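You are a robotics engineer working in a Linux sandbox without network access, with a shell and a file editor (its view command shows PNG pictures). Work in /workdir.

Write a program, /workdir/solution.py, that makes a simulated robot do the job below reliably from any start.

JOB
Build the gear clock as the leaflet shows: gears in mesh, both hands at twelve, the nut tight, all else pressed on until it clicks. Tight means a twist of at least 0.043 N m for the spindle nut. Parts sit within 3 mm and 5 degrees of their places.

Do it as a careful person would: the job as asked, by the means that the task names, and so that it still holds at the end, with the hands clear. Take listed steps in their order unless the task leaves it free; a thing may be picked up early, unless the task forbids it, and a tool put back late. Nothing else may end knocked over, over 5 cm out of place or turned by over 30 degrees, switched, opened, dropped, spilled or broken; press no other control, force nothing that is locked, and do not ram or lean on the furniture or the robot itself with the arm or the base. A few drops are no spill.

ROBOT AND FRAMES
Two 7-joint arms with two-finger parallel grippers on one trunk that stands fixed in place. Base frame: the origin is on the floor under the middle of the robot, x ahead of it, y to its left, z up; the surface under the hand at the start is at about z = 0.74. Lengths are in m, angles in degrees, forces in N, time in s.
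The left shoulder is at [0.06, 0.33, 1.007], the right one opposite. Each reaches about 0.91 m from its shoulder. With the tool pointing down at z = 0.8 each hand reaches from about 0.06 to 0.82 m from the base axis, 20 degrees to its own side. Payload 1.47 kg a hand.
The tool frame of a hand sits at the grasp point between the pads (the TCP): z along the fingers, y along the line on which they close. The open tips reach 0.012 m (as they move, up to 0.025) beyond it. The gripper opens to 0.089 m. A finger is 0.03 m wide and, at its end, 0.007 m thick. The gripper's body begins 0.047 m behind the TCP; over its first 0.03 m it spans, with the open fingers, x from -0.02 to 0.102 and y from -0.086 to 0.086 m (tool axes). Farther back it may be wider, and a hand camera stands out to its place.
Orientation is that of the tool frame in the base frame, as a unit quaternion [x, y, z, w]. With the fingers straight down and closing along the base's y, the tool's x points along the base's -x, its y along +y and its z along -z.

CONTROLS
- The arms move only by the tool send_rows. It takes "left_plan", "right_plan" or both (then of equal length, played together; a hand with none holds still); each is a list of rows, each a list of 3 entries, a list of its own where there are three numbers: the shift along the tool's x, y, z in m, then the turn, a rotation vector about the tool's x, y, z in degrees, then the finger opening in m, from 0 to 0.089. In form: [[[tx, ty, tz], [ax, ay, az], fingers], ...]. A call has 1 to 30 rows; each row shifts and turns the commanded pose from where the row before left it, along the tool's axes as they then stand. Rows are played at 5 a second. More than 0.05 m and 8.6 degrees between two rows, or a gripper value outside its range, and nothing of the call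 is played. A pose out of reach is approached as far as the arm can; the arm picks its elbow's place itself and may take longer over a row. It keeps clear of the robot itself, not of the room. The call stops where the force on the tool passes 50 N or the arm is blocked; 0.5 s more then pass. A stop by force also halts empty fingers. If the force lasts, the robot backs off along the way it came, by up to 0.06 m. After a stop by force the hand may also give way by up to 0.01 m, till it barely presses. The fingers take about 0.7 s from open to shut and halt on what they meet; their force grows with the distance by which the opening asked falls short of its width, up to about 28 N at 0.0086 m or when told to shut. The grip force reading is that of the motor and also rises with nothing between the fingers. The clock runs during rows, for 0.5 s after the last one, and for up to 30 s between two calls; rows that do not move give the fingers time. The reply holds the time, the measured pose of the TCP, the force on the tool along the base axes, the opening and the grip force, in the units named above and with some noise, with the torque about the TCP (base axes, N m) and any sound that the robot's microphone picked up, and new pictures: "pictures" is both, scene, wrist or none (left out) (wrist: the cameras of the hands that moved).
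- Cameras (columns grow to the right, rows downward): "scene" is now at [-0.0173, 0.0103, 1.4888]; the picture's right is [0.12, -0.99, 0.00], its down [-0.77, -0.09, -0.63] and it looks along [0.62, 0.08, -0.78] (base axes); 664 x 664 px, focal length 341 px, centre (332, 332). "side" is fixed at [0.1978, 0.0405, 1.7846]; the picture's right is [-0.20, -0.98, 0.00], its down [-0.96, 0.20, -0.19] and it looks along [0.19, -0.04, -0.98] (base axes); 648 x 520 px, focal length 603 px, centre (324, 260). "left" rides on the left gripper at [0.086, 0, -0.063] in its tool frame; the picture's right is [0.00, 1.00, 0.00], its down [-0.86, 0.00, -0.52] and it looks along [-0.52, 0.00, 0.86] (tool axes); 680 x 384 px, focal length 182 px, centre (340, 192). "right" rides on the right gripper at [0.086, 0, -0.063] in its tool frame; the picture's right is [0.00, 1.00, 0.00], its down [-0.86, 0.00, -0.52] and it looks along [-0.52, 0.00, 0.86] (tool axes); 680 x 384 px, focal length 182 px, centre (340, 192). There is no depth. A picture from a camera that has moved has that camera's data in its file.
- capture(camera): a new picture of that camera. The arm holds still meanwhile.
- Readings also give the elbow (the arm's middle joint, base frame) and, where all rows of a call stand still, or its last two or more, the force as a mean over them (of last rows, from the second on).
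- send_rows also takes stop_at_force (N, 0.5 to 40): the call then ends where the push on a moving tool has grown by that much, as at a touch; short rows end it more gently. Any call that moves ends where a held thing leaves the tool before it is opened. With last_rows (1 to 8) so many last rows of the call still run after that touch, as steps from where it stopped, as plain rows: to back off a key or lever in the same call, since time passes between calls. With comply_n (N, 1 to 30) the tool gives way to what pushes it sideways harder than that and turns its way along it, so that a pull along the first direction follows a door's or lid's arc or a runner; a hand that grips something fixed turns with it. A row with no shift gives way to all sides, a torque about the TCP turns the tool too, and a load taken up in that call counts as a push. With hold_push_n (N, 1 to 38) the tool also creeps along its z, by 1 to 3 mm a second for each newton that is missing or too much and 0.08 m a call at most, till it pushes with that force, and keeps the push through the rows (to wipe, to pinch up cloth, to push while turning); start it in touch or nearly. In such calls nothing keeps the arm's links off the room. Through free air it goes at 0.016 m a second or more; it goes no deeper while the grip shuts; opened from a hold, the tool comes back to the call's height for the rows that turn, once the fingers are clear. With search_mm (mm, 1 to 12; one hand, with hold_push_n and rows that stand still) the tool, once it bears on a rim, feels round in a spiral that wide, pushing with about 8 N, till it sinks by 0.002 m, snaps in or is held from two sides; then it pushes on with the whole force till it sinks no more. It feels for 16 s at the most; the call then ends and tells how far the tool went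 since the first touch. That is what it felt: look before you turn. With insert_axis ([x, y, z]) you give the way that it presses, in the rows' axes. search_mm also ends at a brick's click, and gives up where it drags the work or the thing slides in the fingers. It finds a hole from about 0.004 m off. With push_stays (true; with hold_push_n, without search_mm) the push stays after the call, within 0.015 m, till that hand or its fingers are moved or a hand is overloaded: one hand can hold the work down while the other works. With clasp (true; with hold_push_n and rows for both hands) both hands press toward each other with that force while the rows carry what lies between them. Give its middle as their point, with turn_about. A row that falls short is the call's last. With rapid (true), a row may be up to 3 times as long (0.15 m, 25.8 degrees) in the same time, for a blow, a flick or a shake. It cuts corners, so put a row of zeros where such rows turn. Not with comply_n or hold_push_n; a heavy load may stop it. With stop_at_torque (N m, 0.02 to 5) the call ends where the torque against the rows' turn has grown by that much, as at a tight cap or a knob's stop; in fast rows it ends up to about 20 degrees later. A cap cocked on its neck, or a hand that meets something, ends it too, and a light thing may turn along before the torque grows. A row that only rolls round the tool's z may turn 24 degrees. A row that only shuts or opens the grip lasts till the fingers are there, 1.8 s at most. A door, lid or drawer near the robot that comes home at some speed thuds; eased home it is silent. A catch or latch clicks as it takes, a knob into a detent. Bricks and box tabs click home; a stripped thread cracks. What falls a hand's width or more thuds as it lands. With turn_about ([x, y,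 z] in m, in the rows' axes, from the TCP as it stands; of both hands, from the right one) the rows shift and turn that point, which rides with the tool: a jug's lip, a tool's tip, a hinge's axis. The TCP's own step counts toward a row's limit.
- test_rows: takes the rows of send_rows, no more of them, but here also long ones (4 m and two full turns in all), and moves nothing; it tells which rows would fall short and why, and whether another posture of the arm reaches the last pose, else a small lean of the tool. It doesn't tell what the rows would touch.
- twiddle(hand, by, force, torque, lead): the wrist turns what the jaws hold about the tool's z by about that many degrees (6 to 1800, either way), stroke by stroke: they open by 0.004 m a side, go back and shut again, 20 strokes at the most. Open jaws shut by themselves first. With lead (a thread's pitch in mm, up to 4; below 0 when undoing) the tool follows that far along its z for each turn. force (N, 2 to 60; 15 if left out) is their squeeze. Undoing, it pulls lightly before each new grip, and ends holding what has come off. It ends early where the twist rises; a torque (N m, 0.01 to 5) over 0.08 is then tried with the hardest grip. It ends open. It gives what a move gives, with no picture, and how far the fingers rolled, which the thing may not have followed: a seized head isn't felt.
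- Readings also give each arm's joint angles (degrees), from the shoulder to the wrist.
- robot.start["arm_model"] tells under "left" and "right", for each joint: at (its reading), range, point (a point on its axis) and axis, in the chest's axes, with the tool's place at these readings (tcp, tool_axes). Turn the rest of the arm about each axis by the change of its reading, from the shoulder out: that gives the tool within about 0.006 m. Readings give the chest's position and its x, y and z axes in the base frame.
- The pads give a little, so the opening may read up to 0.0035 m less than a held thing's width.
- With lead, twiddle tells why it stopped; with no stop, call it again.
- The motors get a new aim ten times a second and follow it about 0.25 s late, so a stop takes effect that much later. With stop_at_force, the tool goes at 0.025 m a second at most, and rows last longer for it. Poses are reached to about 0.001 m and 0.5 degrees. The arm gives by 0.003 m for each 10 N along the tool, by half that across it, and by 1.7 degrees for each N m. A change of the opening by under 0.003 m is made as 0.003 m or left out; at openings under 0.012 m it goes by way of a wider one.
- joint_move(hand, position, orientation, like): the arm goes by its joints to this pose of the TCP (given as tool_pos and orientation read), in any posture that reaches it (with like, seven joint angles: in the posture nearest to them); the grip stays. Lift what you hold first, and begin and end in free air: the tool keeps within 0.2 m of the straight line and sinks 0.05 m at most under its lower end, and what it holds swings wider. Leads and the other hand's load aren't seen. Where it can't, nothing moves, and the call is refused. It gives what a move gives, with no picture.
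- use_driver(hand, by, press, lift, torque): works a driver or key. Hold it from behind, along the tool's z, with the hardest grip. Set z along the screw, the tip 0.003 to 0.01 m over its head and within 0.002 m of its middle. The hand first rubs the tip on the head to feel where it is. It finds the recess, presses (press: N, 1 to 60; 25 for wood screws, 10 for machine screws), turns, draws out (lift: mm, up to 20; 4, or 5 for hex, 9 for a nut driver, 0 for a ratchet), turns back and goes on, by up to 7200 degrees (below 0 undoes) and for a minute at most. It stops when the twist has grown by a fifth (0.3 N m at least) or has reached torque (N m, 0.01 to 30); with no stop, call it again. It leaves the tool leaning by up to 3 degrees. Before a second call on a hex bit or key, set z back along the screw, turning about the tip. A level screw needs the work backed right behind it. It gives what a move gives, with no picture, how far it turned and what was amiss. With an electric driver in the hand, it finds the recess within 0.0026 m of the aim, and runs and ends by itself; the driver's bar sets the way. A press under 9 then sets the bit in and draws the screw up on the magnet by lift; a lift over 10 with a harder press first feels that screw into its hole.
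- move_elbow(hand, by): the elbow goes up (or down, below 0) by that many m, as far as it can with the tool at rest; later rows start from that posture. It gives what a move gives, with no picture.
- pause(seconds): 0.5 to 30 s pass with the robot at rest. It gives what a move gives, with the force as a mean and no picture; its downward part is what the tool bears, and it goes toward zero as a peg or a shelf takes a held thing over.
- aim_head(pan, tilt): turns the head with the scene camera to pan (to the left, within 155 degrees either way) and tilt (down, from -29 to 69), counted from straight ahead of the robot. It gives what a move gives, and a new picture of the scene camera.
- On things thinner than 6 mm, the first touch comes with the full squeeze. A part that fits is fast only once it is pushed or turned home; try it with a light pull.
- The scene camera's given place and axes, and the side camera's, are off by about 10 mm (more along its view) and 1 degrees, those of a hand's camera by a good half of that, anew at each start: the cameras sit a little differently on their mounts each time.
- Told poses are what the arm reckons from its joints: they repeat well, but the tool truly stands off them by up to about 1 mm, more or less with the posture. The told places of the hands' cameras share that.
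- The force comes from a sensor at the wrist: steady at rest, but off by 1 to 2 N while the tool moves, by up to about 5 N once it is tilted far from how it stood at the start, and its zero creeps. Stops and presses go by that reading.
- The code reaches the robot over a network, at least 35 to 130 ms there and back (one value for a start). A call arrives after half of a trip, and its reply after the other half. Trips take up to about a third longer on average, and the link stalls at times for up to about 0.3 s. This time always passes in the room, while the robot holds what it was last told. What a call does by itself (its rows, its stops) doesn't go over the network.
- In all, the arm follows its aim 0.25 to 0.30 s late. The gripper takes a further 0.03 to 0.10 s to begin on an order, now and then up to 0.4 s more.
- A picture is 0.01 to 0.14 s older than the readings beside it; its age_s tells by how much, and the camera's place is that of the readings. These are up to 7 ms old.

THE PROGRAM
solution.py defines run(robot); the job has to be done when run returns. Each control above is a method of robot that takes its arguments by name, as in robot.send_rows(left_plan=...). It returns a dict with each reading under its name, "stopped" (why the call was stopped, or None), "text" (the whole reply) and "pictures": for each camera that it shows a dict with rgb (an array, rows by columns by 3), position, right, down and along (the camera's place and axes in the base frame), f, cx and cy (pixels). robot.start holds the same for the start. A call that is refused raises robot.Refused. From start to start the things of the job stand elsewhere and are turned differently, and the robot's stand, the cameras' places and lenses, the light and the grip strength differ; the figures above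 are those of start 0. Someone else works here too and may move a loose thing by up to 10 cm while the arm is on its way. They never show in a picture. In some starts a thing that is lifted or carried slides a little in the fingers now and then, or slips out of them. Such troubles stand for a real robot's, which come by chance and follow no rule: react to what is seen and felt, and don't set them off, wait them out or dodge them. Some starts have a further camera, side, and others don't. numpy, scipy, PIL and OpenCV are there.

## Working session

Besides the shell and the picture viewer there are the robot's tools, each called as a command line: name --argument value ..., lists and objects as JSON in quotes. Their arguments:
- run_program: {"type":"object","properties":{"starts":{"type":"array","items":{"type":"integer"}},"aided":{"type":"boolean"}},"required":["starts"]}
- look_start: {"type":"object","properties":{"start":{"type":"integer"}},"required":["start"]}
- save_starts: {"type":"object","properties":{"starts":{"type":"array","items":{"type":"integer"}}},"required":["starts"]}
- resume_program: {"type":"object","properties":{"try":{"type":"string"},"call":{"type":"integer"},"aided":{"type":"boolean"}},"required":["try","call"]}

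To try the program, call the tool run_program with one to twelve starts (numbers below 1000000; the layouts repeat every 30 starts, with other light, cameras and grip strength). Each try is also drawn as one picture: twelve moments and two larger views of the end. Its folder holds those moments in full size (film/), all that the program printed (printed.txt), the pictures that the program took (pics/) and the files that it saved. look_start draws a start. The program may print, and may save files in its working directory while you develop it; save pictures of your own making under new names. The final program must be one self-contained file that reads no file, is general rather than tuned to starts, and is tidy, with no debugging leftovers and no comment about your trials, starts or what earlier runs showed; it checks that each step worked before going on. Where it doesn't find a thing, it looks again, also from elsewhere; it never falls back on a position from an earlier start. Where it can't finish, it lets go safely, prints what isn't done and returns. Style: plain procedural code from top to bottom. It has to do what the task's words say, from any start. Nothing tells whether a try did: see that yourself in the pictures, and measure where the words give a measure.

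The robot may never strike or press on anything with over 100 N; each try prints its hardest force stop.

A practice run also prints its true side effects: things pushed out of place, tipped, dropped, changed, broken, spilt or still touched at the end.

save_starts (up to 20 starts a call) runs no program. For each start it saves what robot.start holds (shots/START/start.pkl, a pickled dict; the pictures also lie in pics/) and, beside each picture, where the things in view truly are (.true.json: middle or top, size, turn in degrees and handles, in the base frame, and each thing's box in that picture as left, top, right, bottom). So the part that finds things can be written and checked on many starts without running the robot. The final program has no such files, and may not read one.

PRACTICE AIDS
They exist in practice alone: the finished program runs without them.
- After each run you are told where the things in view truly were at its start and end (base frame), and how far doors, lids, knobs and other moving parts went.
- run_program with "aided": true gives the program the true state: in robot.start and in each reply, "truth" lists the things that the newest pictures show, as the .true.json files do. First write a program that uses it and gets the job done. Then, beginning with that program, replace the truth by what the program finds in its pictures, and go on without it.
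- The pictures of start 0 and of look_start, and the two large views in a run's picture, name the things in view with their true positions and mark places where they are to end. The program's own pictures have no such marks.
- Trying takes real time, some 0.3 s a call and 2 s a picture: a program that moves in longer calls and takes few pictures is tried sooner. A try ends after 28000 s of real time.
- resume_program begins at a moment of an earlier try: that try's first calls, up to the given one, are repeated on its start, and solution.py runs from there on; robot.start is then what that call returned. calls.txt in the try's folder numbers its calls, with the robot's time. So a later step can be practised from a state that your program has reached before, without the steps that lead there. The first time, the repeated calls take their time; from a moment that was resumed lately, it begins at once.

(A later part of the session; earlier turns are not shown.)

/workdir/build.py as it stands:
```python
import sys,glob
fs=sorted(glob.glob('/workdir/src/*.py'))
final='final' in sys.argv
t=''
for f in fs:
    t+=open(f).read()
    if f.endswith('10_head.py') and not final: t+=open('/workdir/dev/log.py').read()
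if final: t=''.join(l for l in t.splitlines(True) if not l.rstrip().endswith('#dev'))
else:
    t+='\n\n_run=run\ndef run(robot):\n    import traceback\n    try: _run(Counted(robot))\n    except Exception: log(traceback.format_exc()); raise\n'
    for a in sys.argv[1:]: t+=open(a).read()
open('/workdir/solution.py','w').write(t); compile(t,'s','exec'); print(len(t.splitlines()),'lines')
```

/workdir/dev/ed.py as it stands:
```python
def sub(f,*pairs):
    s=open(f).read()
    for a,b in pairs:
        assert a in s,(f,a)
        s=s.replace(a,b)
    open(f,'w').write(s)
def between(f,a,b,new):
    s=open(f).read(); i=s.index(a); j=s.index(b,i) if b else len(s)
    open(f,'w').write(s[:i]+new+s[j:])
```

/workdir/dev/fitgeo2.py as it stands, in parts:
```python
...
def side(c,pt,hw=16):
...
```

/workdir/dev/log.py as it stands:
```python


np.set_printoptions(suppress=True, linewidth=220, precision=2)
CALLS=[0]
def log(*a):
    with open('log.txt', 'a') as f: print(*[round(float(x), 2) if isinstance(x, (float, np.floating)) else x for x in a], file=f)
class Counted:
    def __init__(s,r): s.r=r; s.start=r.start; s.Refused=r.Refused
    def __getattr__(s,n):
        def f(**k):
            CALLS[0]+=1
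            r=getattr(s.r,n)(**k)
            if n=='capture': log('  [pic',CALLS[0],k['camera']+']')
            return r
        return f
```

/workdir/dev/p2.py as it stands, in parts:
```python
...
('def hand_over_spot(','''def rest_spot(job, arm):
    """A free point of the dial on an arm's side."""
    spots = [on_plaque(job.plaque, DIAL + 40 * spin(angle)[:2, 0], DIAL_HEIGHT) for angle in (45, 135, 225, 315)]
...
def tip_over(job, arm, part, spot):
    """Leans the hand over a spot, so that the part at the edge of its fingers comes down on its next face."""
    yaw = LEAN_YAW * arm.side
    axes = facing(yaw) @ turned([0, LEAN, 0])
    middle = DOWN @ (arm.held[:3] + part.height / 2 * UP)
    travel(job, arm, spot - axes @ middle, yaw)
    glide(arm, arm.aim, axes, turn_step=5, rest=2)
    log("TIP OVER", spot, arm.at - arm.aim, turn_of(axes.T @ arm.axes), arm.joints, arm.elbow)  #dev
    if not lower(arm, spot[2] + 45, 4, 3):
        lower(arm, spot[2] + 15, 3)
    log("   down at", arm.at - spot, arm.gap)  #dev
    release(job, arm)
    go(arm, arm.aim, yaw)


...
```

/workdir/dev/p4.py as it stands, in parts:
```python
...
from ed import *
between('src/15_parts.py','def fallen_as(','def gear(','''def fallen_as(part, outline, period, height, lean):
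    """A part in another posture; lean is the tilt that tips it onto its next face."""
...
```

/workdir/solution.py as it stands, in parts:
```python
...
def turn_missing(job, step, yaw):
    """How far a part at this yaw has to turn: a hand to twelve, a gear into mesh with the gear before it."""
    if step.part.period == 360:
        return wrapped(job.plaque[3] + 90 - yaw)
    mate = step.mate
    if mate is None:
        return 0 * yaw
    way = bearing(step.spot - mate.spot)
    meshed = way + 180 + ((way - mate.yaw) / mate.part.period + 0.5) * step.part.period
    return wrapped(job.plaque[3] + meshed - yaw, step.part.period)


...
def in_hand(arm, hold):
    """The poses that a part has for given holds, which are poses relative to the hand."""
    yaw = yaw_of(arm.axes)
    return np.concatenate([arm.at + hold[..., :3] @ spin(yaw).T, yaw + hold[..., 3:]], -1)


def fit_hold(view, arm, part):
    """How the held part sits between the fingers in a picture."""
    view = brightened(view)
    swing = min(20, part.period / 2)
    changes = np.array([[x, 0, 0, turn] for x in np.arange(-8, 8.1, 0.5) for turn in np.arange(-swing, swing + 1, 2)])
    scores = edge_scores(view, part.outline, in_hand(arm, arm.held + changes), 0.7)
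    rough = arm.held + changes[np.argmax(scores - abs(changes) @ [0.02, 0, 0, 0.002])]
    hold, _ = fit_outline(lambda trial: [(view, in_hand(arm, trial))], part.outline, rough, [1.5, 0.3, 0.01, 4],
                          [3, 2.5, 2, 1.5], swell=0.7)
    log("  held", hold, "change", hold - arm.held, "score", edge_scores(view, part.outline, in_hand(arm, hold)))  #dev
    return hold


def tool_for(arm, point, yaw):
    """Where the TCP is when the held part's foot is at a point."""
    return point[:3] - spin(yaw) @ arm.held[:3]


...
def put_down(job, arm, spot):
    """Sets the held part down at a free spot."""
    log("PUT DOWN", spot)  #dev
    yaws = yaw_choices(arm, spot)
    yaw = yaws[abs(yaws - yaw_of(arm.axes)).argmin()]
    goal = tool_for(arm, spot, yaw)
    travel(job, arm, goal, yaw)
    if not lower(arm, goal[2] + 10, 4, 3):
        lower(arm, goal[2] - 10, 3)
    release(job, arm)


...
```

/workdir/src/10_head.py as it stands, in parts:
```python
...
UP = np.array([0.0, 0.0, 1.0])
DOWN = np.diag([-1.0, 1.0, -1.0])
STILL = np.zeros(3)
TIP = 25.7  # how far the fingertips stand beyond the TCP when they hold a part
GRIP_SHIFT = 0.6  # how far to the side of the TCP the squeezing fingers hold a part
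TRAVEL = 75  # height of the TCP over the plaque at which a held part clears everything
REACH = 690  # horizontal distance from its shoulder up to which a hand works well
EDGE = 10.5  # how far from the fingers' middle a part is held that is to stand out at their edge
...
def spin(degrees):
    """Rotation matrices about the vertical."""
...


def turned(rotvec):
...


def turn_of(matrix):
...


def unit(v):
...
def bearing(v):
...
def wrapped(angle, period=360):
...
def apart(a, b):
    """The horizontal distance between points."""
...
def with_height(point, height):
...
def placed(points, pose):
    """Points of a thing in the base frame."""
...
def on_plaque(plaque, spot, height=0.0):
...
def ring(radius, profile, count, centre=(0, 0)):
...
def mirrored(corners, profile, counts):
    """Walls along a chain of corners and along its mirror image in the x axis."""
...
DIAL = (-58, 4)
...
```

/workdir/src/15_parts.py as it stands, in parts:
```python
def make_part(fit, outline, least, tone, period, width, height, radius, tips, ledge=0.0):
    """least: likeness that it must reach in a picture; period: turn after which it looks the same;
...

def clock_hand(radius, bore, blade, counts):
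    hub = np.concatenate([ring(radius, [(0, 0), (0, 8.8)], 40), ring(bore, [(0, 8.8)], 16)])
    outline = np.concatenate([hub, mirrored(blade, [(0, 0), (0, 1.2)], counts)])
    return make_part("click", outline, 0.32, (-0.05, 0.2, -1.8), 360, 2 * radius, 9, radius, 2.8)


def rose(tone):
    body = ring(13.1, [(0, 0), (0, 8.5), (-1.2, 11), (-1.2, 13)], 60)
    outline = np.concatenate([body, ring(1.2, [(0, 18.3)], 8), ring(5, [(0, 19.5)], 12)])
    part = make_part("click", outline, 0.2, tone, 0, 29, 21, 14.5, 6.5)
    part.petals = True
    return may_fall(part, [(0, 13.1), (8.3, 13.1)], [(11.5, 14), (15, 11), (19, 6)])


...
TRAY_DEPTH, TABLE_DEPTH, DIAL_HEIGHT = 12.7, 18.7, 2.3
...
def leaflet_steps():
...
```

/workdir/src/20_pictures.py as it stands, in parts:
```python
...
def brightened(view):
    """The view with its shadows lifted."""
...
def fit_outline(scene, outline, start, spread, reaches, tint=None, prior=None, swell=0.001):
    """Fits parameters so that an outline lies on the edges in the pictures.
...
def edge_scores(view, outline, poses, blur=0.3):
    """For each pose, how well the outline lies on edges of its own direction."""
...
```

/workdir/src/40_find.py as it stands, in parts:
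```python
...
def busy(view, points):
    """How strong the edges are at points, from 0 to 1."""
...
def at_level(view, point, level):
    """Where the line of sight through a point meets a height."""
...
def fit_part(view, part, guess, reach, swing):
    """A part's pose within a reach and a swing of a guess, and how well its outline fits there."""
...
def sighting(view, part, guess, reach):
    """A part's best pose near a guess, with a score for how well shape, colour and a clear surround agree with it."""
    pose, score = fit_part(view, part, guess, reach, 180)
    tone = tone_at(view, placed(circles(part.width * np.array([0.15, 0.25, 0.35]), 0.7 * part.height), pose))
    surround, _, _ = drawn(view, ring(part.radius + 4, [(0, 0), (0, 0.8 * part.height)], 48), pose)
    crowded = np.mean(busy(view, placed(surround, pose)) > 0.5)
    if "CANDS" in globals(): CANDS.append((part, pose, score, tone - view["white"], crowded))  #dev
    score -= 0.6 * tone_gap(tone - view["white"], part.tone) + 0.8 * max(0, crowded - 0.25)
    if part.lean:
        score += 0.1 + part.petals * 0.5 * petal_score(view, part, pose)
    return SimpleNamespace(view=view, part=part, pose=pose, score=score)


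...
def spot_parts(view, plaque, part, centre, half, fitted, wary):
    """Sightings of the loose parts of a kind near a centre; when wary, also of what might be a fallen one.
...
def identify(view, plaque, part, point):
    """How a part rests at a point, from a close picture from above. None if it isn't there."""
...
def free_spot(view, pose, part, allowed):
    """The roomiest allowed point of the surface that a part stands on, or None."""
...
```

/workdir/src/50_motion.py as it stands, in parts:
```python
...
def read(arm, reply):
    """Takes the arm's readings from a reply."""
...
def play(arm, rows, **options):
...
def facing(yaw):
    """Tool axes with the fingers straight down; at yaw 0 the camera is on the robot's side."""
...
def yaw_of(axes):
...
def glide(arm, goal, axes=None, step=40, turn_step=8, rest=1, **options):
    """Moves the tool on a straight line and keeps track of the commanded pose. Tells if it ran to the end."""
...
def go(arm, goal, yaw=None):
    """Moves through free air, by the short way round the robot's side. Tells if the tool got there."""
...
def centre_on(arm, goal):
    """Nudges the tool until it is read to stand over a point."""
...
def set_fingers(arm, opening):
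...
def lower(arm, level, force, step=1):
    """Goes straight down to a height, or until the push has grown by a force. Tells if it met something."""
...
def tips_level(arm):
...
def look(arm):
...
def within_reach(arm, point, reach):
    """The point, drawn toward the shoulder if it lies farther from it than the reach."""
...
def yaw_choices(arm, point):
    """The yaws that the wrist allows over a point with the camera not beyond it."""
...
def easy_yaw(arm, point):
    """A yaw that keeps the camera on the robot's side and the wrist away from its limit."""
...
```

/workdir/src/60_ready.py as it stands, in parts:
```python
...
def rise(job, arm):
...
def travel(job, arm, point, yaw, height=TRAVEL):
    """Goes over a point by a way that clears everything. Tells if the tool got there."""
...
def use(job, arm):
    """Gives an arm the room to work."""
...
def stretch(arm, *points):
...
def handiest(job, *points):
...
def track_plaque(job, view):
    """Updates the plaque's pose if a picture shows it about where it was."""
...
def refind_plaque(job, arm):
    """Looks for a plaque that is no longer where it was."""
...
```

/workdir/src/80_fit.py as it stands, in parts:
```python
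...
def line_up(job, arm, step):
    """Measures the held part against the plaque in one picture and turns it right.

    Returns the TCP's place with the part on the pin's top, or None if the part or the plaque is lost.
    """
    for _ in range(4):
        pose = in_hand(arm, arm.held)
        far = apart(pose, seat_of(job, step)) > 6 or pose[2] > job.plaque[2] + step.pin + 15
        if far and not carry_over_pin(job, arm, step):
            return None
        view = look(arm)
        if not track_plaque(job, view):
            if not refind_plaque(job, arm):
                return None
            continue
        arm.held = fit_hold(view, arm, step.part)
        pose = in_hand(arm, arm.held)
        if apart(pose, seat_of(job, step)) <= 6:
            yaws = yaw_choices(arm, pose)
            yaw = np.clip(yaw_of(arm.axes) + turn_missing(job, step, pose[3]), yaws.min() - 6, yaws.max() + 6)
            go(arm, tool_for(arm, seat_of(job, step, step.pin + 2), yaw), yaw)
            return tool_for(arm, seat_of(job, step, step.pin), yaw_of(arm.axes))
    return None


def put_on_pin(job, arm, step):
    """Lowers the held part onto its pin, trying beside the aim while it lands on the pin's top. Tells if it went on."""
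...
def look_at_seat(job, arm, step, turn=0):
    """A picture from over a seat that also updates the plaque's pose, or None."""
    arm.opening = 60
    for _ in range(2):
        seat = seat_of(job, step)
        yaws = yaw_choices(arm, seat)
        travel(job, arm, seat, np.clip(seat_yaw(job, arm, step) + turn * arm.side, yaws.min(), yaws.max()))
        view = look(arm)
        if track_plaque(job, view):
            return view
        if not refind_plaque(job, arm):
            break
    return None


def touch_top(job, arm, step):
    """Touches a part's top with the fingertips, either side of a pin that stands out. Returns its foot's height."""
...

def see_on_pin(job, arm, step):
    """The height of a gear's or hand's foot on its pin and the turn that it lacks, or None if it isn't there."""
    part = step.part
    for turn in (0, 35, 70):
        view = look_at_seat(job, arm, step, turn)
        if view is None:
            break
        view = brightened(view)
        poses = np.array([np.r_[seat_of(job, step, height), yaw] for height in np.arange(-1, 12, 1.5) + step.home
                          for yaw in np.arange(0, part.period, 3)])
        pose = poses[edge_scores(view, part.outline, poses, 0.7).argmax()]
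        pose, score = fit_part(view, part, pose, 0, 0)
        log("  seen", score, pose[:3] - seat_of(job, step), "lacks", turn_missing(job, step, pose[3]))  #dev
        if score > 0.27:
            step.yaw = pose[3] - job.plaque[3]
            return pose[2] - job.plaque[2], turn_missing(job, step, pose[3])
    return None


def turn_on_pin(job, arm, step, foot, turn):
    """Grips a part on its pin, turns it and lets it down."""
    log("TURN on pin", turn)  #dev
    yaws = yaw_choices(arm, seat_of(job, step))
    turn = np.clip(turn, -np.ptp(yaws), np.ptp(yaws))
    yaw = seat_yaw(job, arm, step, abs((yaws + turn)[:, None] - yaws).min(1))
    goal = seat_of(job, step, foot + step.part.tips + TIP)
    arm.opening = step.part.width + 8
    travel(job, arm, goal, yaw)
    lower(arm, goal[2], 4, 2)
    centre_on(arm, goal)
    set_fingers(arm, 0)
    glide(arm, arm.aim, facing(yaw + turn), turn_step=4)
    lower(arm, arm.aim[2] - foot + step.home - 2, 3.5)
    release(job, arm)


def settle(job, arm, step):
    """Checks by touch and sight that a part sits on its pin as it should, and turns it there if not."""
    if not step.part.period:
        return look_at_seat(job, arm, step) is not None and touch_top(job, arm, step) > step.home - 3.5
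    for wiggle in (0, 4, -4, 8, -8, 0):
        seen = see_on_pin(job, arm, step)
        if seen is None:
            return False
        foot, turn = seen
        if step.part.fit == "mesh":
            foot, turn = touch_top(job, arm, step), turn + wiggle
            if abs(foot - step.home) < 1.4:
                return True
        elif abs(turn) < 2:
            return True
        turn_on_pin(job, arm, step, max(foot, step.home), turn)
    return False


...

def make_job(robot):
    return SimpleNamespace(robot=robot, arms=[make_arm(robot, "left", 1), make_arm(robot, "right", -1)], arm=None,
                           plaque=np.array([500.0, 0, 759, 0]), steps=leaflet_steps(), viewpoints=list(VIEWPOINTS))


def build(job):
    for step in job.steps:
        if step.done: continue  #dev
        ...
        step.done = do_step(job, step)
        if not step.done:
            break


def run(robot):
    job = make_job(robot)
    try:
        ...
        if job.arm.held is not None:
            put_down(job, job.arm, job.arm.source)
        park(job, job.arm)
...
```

View /workdir/dev/a.png

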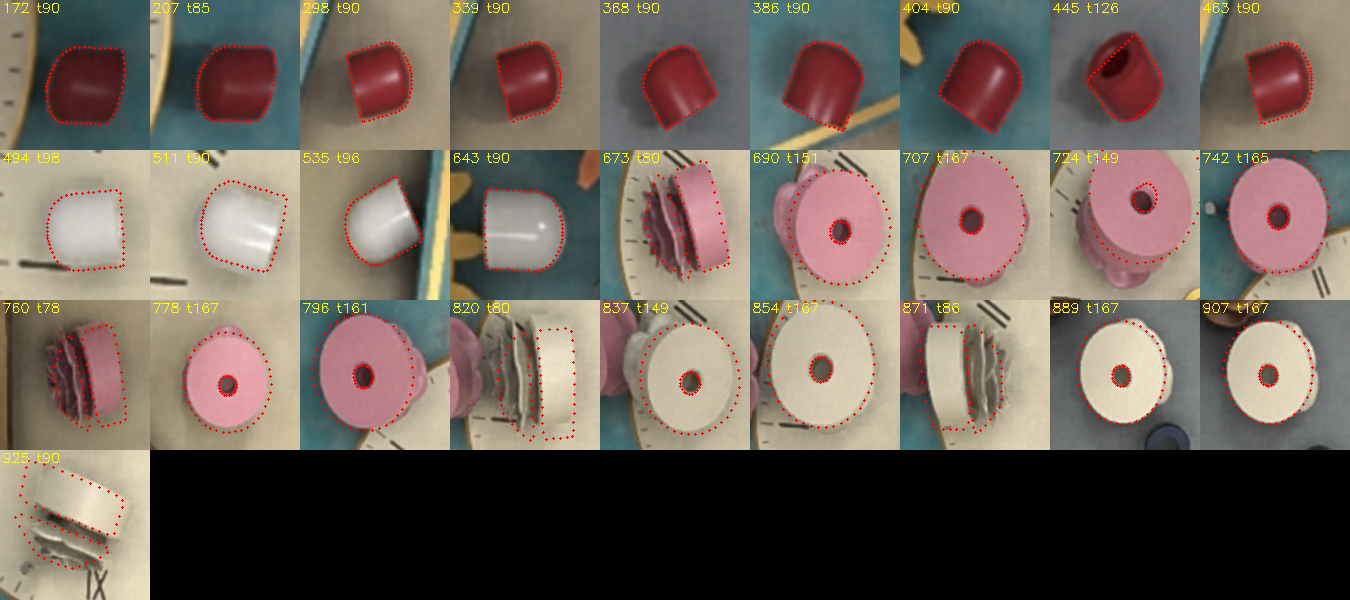

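```bash
cd /workdir && sed -i 's/score += 0.1 + part.petals/score += 0.06 + part.petals/' src/40_find.py && cat > src/65_search.py <<'E'


# Searching for a part

VIEWPOINTS = [(0, 270), (0, -270), (0, 60), (0, -60), (-90, 170), (-90, -170), (70, 220), (70, -220),
              (-70, 380), (-70, -380), (70, 390), (70, -390), (-120, 0)]


def seat_of(job, step, height=0.0):
    return on_plaque(job.plaque, step.spot, height)


def can_fit(job, arm, seat):
    return stretch(arm, seat) < REACH or arm is handiest(job, seat)


def arm_for(job, point, seat):
    """The arm that reaches both a part and its seat, else the one that is nearer to the part."""
    arms = [arm for arm in job.arms if can_fit(job, arm, seat) and stretch(arm, point) < REACH]
    return min(arms, key=lambda arm: (max(stretch(arm, point, seat), REACH - 40), arm is not job.arm),
               default=handiest(job, point))


def loose_parts(job, view, part, centre, half, wary=False):
    fitted = [(seat_of(job, step, step.home + step.part.height / 2), step.part.width / 2 if wary else step.part.radius)
              for step in job.steps if step.done]
    return spot_parts(view, job.plaque, part, centre, half, fitted, wary)


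def look_closely(job, step, sight):
    """Looks at a part with the fingers over it, following it if it has moved. Returns the sighting, or None."""
    for _ in range(3):
        arm = use(job, arm_for(job, sight.pose, seat_of(job, step)))
        arm.opening = step.part.width + 12
        place = within_reach(arm, sight.pose, REACH + 15)
        travel(job, arm, place, easy_yaw(arm, place))
        sight = min(loose_parts(job, look(arm), step.part, place, 110), key=lambda seen: apart(seen.pose, place),
                    default=None)
        if sight is None or apart(sight.pose, place) < 20:
            return sight
    return None


def look_down(job, arm, point, ahead):
    """A close picture with the fingers so far beyond a point, as the reach and the leaflet allow."""
    yaws = yaw_choices(arm, point)
    wanted = point[:3] + ahead * spin(yaws)[..., 0]
    places = np.array([within_reach(arm, place, REACH) for place in wanted])
    places[:, 0] = np.minimum(places[:, 0], job.plaque[0] + 100)
    best = np.argmin(apart(places, wanted) + 0.2 * abs(yaws - easy_yaw(arm, point)))
    arm.opening = 89
    travel(job, arm, places[best], yaws[best])
    glide(arm, with_height(arm.aim, job.plaque[2] + 54), step=11, rest=2)
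    return look(arm)


def examine(job, step, sights, checked):
    """Looks from straight above at what might be the part, until it is found upright or fallen."""
    for sight in sights:
        if any(apart(sight.pose, point) < 6 for point in checked):
            continue
        checked.append(sight.pose)
        arm = use(job, arm_for(job, sight.pose, seat_of(job, step)))
        sight = identify(look_down(job, arm, sight.pose, 80), job.plaque, step.part, sight.pose[:3])
        if sight is not None:
            return sight
    return None


def search(job, step, wary):
    """Searches from one viewpoint after another. When wary, it begins where the part was last felt."""
    seat, checked = seat_of(job, step), []
    if wary and job.lead is not None:
        for ahead in (45, -20):
            view = look_down(job, use(job, arm_for(job, job.lead, seat)), job.lead, ahead)
            track_plaque(job, view)
            sights = loose_parts(job, view, step.part, job.lead, 110, wary)
            sights.sort(key=lambda seen: apart(seen.pose, job.lead) - 200 * seen.score)
            sight = examine(job, step, sights[:3], checked)
            if sight is not None:
                return sight
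    for viewpoint in list(job.viewpoints):
        place = job.plaque[:3] + [*viewpoint, 0]
        arm = use(job, handiest(job, place))
        arm.opening = 89
        log("  survey", viewpoint, arm.name, "WARY" * wary)  #dev
        travel(job, arm, within_reach(arm, place, 660), easy_yaw(arm, place), 140)
        sights = loose_parts(job, look(arm), step.part, arm.at, 150, wary)[:4]
        if wary:
            sight = examine(job, step, sights, checked)
        else:
            sights.sort(key=lambda seen: max(REACH, stretch(handiest(job, seen.pose, seat), seen.pose, seat)))
            sight = next(filter(None, (look_closely(job, step, seen) for seen in sights)), None)
        if sight is not None:
            job.viewpoints.sort(key=lambda other: other != viewpoint)
            return sight
    return None


def find_part(job, step):
    """Searches in both ways; warily first if a part of this kind may have fallen."""
    wary = step.name in job.upset
    return search(job, step, wary) or search(job, step, not wary)
E
cat > src/70_fetch.py <<'E'


# Handling a part

FINGERS = np.array([[x, side * y, 0] for x in (-15, -8, 0, 8, 15) for y in (0, 4, 8) for side in (-1, 1)], float)
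FINGER_SIDES = np.array([[0, side, 0] for side in (-1, 1) * 15])


def finger_prints(point, yaws, opening, shift=0.0):
    """Points under the open fingers, for each of the yaws, with a point so far from their middle."""
    prints = FINGERS + FINGER_SIDES * opening / 2 - [shift, 0, 0]
    return placed(prints, np.c_[np.tile(point[:3], (len(yaws), 1)), yaws])


def turn_missing(job, step, yaw):
    """How far a part at this yaw has to turn: a hand to twelve, a gear into mesh with the gear before it."""
    if step.part.period == 360:
        return wrapped(job.plaque[3] + 90 - yaw)
    mate = step.mate
    if mate is None:
        return 0 * yaw
    way = bearing(step.spot - mate.spot)
    meshed = way + 180 + ((way - mate.yaw) / mate.part.period + 0.5) * step.part.period
    return wrapped(job.plaque[3] + meshed - yaw, step.part.period)


def tips_over(sight, yaw, shift):
    """Tells if a fallen part that is gripped in this way comes nearer to upright when the hand leans over."""
    return (shift == EDGE) & ((abs(wrapped(yaw - sight.pose[3])) < 20) | (sight.part.period == 0))


def choose_grip(job, arm, step, sight, shunned):
    """A yaw, and a shift toward the fingers' edge, at which they have room and can do what the part needs next."""
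    part, pose, grips = sight.part, sight.pose, []
    yaws = yaw_choices(arm, pose)
    posts = np.array([np.r_[seat_of(job, other)[:2], other.part.width / 2 if other.done else 3] for other in job.steps])
    for shift in (0, EDGE, -EDGE) if part.lean else (0,):
        prints = finger_prints(pose + [0, 0, 3, 0], yaws, part.width + 12, shift)
        room = (apart(prints[:, :, None], posts) - posts[:, 2]).min((1, 2))
        cost = busy(sight.view, prints).mean(1) + 0.1 * np.clip(3 - room, 0, 8) + 0.002 * abs(yaws - easy_yaw(arm, pose))
        for yaw in shunned:
            cost += np.exp(-((yaws - yaw) / 25) ** 2)
        if part.lean:
            cost += 0.02 * abs(wrapped(yaws - pose[3], 90)) * bool(part.period)
            cost += 0.05 * bool(shift) - 0.4 * tips_over(sight, yaws, shift)
        elif part.period == 360:
            later = yaws + turn_missing(job, step, pose[3])
            cost += 0.02 * abs(later[:, None] - yaw_choices(arm, seat_of(job, step))[4:-4]).min(1)
        grips.append((cost.min(), yaws[cost.argmin()], shift))
    return min(grips)[1:]


def in_hand(arm, hold):
    """The poses that a part has for given holds, which are poses relative to the hand."""
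    yaw = yaw_of(arm.axes)
    return np.concatenate([arm.at + hold[..., :3] @ spin(yaw).T, yaw + hold[..., 3:]], -1)


def fit_hold(view, arm, part):
    """How the held part sits between the fingers in a picture."""
    view = brightened(view)
    swing = min(20, part.period / 2)
    changes = np.array([[x, 0, 0, turn] for x in np.arange(-8, 8.1, 0.5) for turn in np.arange(-swing, swing + 1, 2)])
    scores = edge_scores(view, part.outline, in_hand(arm, arm.held + changes), 0.7)
    rough = arm.held + changes[np.argmax(scores - abs(changes) @ [0.02, 0, 0, 0.002])]
    hold, _ = fit_outline(lambda trial: [(view, in_hand(arm, trial))], part.outline, rough, [1.5, 0.3, 0.01, 4],
                          [3, 2.5, 2, 1.5], swell=0.7)
    log("  held", hold, "change", hold - arm.held, "score", edge_scores(view, part.outline, in_hand(arm, hold)))  #dev
    return hold


def tool_for(arm, point, yaw):
    """Where the TCP is when the held part's foot is at a point."""
    return point[:3] - spin(yaw) @ arm.held[:3]


def holds(arm, part):
    return abs(arm.gap - part.width) < (0.45 * part.width if part.lean else 3)


def release(job, arm):
    set_fingers(arm, arm.gap + 7)
    arm.held = None
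    rise(job, arm)


def grasp(job, arm, sight, yaw, shift, leeway):
    """Feels for the ground beside a part, grips the part and lifts it, even if the fingers end on something that is
    higher by up to a leeway. Returns how much higher that was, or None if the part isn't held."""
    part, pose, aside = sight.part, sight.pose, -shift * spin(yaw)[:, 0]
    arm.opening = part.width + 12
    if not travel(job, arm, pose[:3] + aside, yaw):
        return None
    touched = (lower(arm, pose[2] + 25 + TIP, 4, 4)
               or lower(arm, job.plaque[2] - TABLE_DEPTH + part.ledge + TIP - 5, 3, 1.5))
    felt = tips_level(arm)
    higher = felt - part.ledge - pose[2]
    log("  felt", higher, "yaw", yaw, "shift", shift)  #dev
    if not touched or higher > leeway:
        rise(job, arm)
        return None
    ground = pose[2] + higher * (higher < 3)
    middle = at_level(sight.view, pose[:3] + part.height / 2 * UP, ground + part.height / 2)
    arm.source, arm.lost_at = with_height(middle, ground), None
    go(arm, with_height(middle + aside, max(ground + part.tips, felt + 1) + TIP))
    set_fingers(arm, 0)
    yaw = yaw_of(arm.axes)
    along, _, below = spin(-yaw) @ (arm.source - arm.at)
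    arm.held = np.array([along, GRIP_SHIFT, below, pose[3] - yaw])
    log("  grip", arm.gap, arm.held, arm.source)  #dev
    if not holds(arm, part):
        release(job, arm)
        return None
    rise(job, arm)
    return higher


def put_down(job, arm, spot, yaw):
    """Sets the held part down at a free spot, with the hand as near to a yaw as it gets."""
    log("PUT DOWN", spot, yaw)  #dev
    yaws = yaw_choices(arm, spot)
    yaw = yaws[abs(wrapped(yaws - yaw)).argmin()]
    goal = tool_for(arm, spot, yaw)
    travel(job, arm, goal, yaw)
    if not lower(arm, goal[2] + 10, 4, 3):
        lower(arm, goal[2] - 10, 3)
    release(job, arm)


def lean_yaw(job, arm):
    """The yaw at which the hand leans over sideways to its forearm, away from the leaflet."""
    way = on_plaque(job.plaque, DIAL)[:2] - arm.shoulder
    return arm.side * np.clip(arm.side * bearing(way) + 125, 75, 110)


def rest_spot(job, arm):
    """A free point of the dial on an arm's side."""
    spots = [on_plaque(job.plaque, DIAL + 40 * spin(angle)[:2, 0], DIAL_HEIGHT) for angle in (45, 135, 225, 315)]
    return max(spots, key=lambda spot: spot @ spin(115 * arm.side)[:, 0])


def tip_over(job, arm, part, spot):
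    """Leans the hand over a spot, so that the part at the edge of its fingers comes down on its next face."""
    yaw = lean_yaw(job, arm)
    axes = facing(yaw) @ turned([0, part.lean, 0])
    middle = DOWN @ (arm.held[:3] + part.height / 2 * UP)
    travel(job, arm, spot - axes @ middle, yaw)
    glide(arm, arm.aim, axes, turn_step=5, rest=2)
    log("TIP OVER", spot, yaw, arm.at - arm.aim, turn_of(axes.T @ arm.axes), arm.joints, arm.elbow)  #dev
    if not lower(arm, spot[2] + 45, 4, 3):
        lower(arm, spot[2] + 15, 3)
    log("   down at", arm.at - spot, arm.gap)  #dev
    release(job, arm)
    go(arm, arm.aim, yaw)


def take_to_dial(job, arm, sight, yaw, shift):
    """Leaves a fallen or badly gripped part on the dial: tipped toward upright, or else turned so that it can be."""
    spot = rest_spot(job, arm)
    if tips_over(sight, yaw, shift):
        tip_over(job, arm, sight.part, spot)
    elif sight.part.lean:
        put_down(job, arm, spot, yaw_choices(arm, spot).mean() - arm.held[3])
    else:
        put_down(job, arm, spot, yaw)
    return spot


def hand_over(job, arm, step, sight):
    """Leaves the held part where the other arm reaches it."""
    spot = free_spot(sight.view, arm.source, step.part,
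                     lambda grid: np.max([apart(grid, one.shoulder) for one in job.arms], 0) < REACH - 15)
    spot = rest_spot(job, arm) if spot is None else spot
    put_down(job, arm, spot, yaw_of(arm.axes))
    return spot
E
cat > dev/p5.py <<'E'
import sys; sys.path.insert(0,'dev')
from ed import *
f='src/80_fit.py'
sub(f,('''    for _ in range(4):
        pose = in_hand(arm, arm.held)
''','''    refound = False
    for _ in range(4):
        pose = in_hand(arm, arm.held)
'''),('''        if not track_plaque(job, view):
            if not refind_plaque(job, arm):
                return None
            continue
''','''        if not track_plaque(job, view) and not refound:
            refound = refind_plaque(job, arm)
            if not refound:
                return None
            continue
'''),('''    for _ in range(2):
        seat = seat_of(job, step)
''','''    for refound in (False, True):
        seat = seat_of(job, step)
'''),('''        if track_plaque(job, view):
            return view
''','''        if track_plaque(job, view) or refound:
            return view
'''))
between(f,'def see_on_pin(','def turn_on_pin(','''def gear_turn(job, arm, step):
    """The turn that a gear on its axle lacks to mesh, or None if it isn't there."""
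    part = step.part
    for turn in (0, 35, 70):
        view = look_at_seat(job, arm, step, turn)
        if view is None:
            break
        view = brightened(view)
        poses = np.array([np.r_[seat_of(job, step, height), yaw] for height in np.arange(-1, 12, 1.5) + step.home
                          for yaw in np.arange(0, part.period, 3)])
        pose = poses[edge_scores(view, part.outline, poses, 0.7).argmax()]
        pose, score = fit_part(view, part, pose, 0, 0)
        log("  seen", score, pose[:3] - seat_of(job, step), "lacks", turn_missing(job, step, pose[3]))  #dev
        if score > 0.27:
            step.yaw = pose[3] - job.plaque[3]
            return turn_missing(job, step, pose[3])
    return None


def hand_turn(job, arm, step):
    """The turn that a hand on the spindle lacks to point at twelve, or None if it isn't seen."""
    blade = step.part.blade
    for turn in (0, 35, 70):
        view = look_at_seat(job, arm, step, turn)
        if view is None:
            break
        poses = np.array([np.r_[seat_of(job, step, step.home), yaw] for yaw in range(0, 360, 2)])
        pose = poses[edge_scores(view, blade, poses, 0.7).argmax()]
        pose, _ = fit_outline(lambda trial: [(view, trial)], blade, pose, [0.4, 0.4, 0.01, 5], [1.5, 1.2, 1.2], swell=0.5)
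        log("  blade", step.name, edge_scores(view, blade, pose), "lacks", turn_missing(job, step, pose[3]))  #dev
        if edge_scores(view, blade, pose) > 0.35:
            return turn_missing(job, step, pose[3])
    return None


''')
between(f,'def settle(','def make_job(','''def mesh(job, arm, step):
    """Checks by sight and touch that a gear is down on its axle, and turns it into mesh if it rides on its mate."""
    for wiggle in (0, 4, -4, 8, -8, 0):
        turn = gear_turn(job, arm, step)
        if turn is None:
            return False
        foot = touch_top(job, arm, step)
        if abs(foot - step.home) < 1.4:
            return True
        turn_on_pin(job, arm, step, max(foot, step.home), turn + wiggle)
    return False


def is_on_pin(job, arm, step):
    return look_at_seat(job, arm, step) is not None and touch_top(job, arm, step) > step.home - 3.5


def click_on(job, arm, step):
    """Presses on a part until it clicks, giving way to the side so that the push stays straight."""
    for _ in range(3):
        if not is_on_pin(job, arm, step):
            return False
        if arm.clicked:
            return True
        play(arm, [(STILL, STILL)] * 2)
        start, zero = arm.aim, arm.force
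        for _ in range(30):
            load = arm.force - zero
            if arm.clicked or load[2] > 38 or not glide(arm, arm.aim + np.r_[0.3 * load[:2], -1.5]):
                break
        log("  pressed", load, "foot", tips_level(arm) - job.plaque[2] - step.part.height, arm.clicked)  #dev
        glide(arm, start, step=5)
        if arm.clicked:
            return True
    return False


def set_to_twelve(job, arm, step):
    """Turns a hand on the spindle until it is seen to point at twelve."""
    for tolerance in (1.2, 1.2, 1.5, 2, 2.5, 3, 4):
        turn = hand_turn(job, arm, step)
        if turn is None or abs(turn) < tolerance:
            return turn is not None
        turn_on_pin(job, arm, step, step.home, turn)
    return False


def twist_home(arm, last_yaw, zero):
    """Turns the held nut on in small steps while its twist rises. Returns the twist that it bore over three steps."""
    twists = [0, 0, 0]
    while len(twists) < 18 and yaw_of(arm.aim_axes) > last_yaw and min(twists[-3:]) < 0.07:
        glide(arm, arm.aim, facing(yaw_of(arm.aim_axes) - 2.5), rest=2)
        twists.append(arm.twist - zero)
        if len(twists) > 11 and max(twists[-3:]) < 0.02:
            break
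    log("   twists", np.array(twists[3:]), arm.gap)  #dev
    return min(twists[-3:])


def tighten(job, arm, step):
    """Screws the nut down stroke by stroke. Tells if it is down and tight."""
    resisted = 0
    for stroke in range(50):
        arm.opening = step.part.width + 9
        if stroke % 5 == 0 or arm.aim[2] > job.plaque[2] + TRAVEL - 5:
            if look_at_seat(job, arm, step) is None:
                return False
            arm.opening = step.part.width + 9
            travel(job, arm, seat_of(job, step), yaw_choices(arm, seat_of(job, step)).max())
            lower(arm, job.plaque[2] + step.home + 3.5 + TIP, 4, 2)
        grip = seat_of(job, step, step.home + 3.5 + TIP)
        yaws = yaw_choices(arm, grip)
        glide(arm, grip, facing(yaws.max()), turn_step=8.5, rest=2)
        centre_on(arm, grip)
        zero = arm.twist
        set_fingers(arm, 0)
        log("  stroke", stroke, "gap", arm.gap, "zero", zero, arm.twist, (arm.at - grip))  #dev
        if not holds(arm, step.part):
            release(job, arm)
            return False
        if resisted and twist_home(arm, yaws.min(), zero) > max(0.05, 0.075 - 0.006 * resisted):
            release(job, arm)
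            if touch_top(job, arm, step) < step.home + 1.5:
                return True
            rise(job, arm)
            continue
        free = glide(arm, arm.aim, facing(yaws.min()), turn_step=7, stop_at_torque=0.04)
        resisted = 0 if free else resisted + 1
        if resisted: log("   resists", arm.twist - zero, yaw_of(arm.axes))  #dev
        set_fingers(arm, step.part.width + 9)
    return False


def fasten(job, arm, step):
    """Finishes a part that has been put on its pin. Tells if it is there and fast."""
    if step.part.fit == "mesh":
        return mesh(job, arm, step)
    if step.part.fit == "screw":
        return is_on_pin(job, arm, step) and tighten(job, arm, step)
    return click_on(job, arm, step)


def do_step(job, step):
    """Fetches a part and fits it, beginning anew when it is missed, lost or has to be set down."""
    shunned, job.lead = [], None
    for _ in range(24):
        sight = find_part(job, step)
        if sight is None:
            return False
        arm, seat = job.arm, seat_of(job, step)
        yaw, shift = choose_grip(job, arm, step, sight, shunned[-2:])
        higher = grasp(job, arm, sight, yaw, shift, 3 + 4 * min(len(shunned), 3))
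        shunned = shunned + [yaw] if higher is None else []
        if higher is None:
            log("GRASP failed")  #dev
            job.lead = sight.pose
            if len(shunned) < 2:
                continue
        elif sight.part.lean or higher > 3:
            job.lead = take_to_dial(job, arm, sight, yaw, shift)
        elif not can_fit(job, arm, seat):
            job.lead = hand_over(job, arm, step, sight)
            if arm.lost_at is None:
                continue
        elif put_on_pin(job, arm, step):
            if fasten(job, arm, step):
                return step.part.period != 360 or set_to_twelve(job, arm, step)
            log("FASTEN failed")  #dev
            job.lead, arm.lost_at = seat, None
        elif holds(arm, step.part):
            put_down(job, arm, arm.source, yaw)
            job.lead = arm.source
        else:
            log("LOST", arm.gap, arm.lost_at)  #dev
            job.lead = arm.at
            release(job, arm)
        if arm.lost_at is not None:
            job.lead, arm.lost_at = arm.lost_at, None
        job.upset.add(step.name)
    return False


''')
sub(f,("steps=leaflet_steps(), viewpoints=list(VIEWPOINTS))","steps=leaflet_steps(), viewpoints=list(VIEWPOINTS),\n                           upset=set(), lead=None)"),
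("put_down(job, job.arm, job.arm.source)","put_down(job, job.arm, job.arm.source, yaw_of(job.arm.axes))"),
('''        if not step.done:
            break
''','''        if not step.done:
            break
        if step is job.steps[-1]: [hand_turn(job, job.arm, s) for s in job.steps[12:14] if stretch(job.arm, seat_of(job, s)) < 700]  #dev
'''))
between('src/15_parts.py','def clock_hand(','def rose(','''def clock_hand(radius, bore, corners, counts):
    hub = np.concatenate([ring(radius, [(0, 0), (0, 8.8)], 40), ring(bore, [(0, 8.8)], 16)])
    blade = mirrored(corners, [(0, 0), (0, 1.2)], counts)
    part = make_part("click", np.concatenate([hub, blade]), 0.32, (-0.05, 0.2, -1.8), 360, 2 * radius, 9, radius, 2.8)
    part.blade = blade
    return part


''')
E
python3 dev/p5.py && python3 build.py && cat > dev/b3.py <<'E'
def body(job):
    rng=np.random.default_rng(int(job.plaque[0])+SEED); carry=globals()['carry_over_pin']; dropped=set()
    def clumsy(job,arm,step):
        key=id(step)
        if key in dropped or not WHICH(step): return carry(job,arm,step)
        dropped.add(key); goal=with_height(arm.aim+(seat_of(job,step)-arm.aim)*rng.uniform(.1,1),job.plaque[2]+TRAVEL)
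        way=unit(goal-arm.aim); yaw=yaw_of(arm.aim_axes); go(arm,goal-20*way,easy_yaw(arm,goal)); yaw=yaw_of(arm.aim_axes)
        glide(arm,arm.aim,facing(yaw)@turned([0,rng.uniform(-TILT,TILT),0]))
        plan=[[(arm.aim_axes.T@way*.018).tolist(),[0,0,0],0 if i<1 else step.part.width/1000+.02] for i in range(4)]
        read(arm,arm.robot.send_rows(**{arm.name+'_plan':plan})); arm.aim,arm.aim_axes=arm.at,arm.axes
        log('TEST DROP',step.name,arm.at); arm.lost_at=arm.at; go(arm,arm.aim,yaw); set_fingers(arm,0)
        return False
    globals()['carry_over_pin']=clumsy
    build(job)
E
cat > dev/x_tort.py <<E
$(cat dev/b3.py)
SEED=0; TILT=15
WHICH=lambda step: True
_build=build
def _b(job):
    global build
    build=_build; body(job)
build=_b
E
python3 build.py dev/x_tort.py
```

```text
1492 lines
1513 lines
```

```bash
cd /workdir && ls && wc -l src/*.py && cat build.py && cat dev/x_tort.py && cat dev/odd.sh dev/brief.sh
```

```text
build.py
dev
pics
runs
shots
solution.py
src
start0
  122 src/10_head.py
   94 src/15_parts.py
  148 src/20_pictures.py
   62 src/30_plaque.py
  158 src/40_find.py
  152 src/50_motion.py
  126 src/60_ready.py
  103 src/65_search.py
  175 src/70_fetch.py
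  330 src/80_fit.py
 1470 total
import sys,glob
fs=sorted(glob.glob('/workdir/src/*.py'))
final='final' in sys.argv
t=''
for f in fs:
    t+=open(f).read()
    if f.endswith('10_head.py') and not final: t+=open('/workdir/dev/log.py').read()
if final: t=''.join(l for l in t.splitlines(True) if not l.rstrip().endswith('#dev'))
else:
    t+='\n\n_run=run\ndef run(robot):\n    import traceback\n    try: _run(Counted(robot))\n    except Exception: log(traceback.format_exc()); raise\n'
    for a in sys.argv[1:]: t+=open(a).read()
open('/workdir/solution.py','w').write(t); compile(t,'s','exec'); print(len(t.splitlines()),'lines')
def body(job):
    rng=np.random.default_rng(int(job.plaque[0])+SEED); carry=globals()['carry_over_pin']; dropped=set()
    def clumsy(job,arm,step):
        key=id(step)
        if key in dropped or not WHICH(step): return carry(job,arm,step)
        dropped.add(key); goal=with_height(arm.aim+(seat_of(job,step)-arm.aim)*rng.uniform(.1,1),job.plaque[2]+TRAVEL)
        way=unit(goal-arm.aim); yaw=yaw_of(arm.aim_axes); go(arm,goal-20*way,easy_yaw(arm,goal)); yaw=yaw_of(arm.aim_axes)
        glide(arm,arm.aim,facing(yaw)@turned([0,rng.uniform(-TILT,TILT),0]))
        plan=[[(arm.aim_axes.T@way*.018).tolist(),[0,0,0],0 if i<1 else step.part.width/1000+.02] for i in range(4)]
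        read(arm,arm.robot.send_rows(**{arm.name+'_plan':plan})); arm.aim,arm.aim_axes=arm.at,arm.axes
        log('TEST DROP',step.name,arm.at); arm.lost_at=arm.at; go(arm,arm.aim,yaw); set_fingers(arm,0)
        return False
    globals()['carry_over_pin']=clumsy
    build(job)
SEED=0; TILT=15
WHICH=lambda step: True
_build=build
def _b(job):
    global build
    build=_build; body(job)
build=_b
#!/bin/bash
# odd events of runs
for d in "$@"; do for r in /workdir/runs/$d*; do r=$(basename $r); echo "## $r $(head -1 /workdir/runs/$r/printed.txt | cut -c1-60)"; grep "=====\|LOST\|failed\|REFIND\|TURN\|PUT\|short\|!! None st\|crack\|thud\|TIPPED\|Error" /workdir/runs/$r/log.txt | awk '/=====/{h=$0; next}{if(h!=""){print h; h=""} print}' | cut -c1-130; done; done
#!/bin/bash
sed -n '/=====/,$p' /workdir/runs/$1/log.txt | grep -v "^spot\|\[pic\|^  at\|  plaque\|spotted\|^ *File\|rejected" | sed -e 's/stopped in row.*asked.*/(stop)/' | cut -c1-150
```

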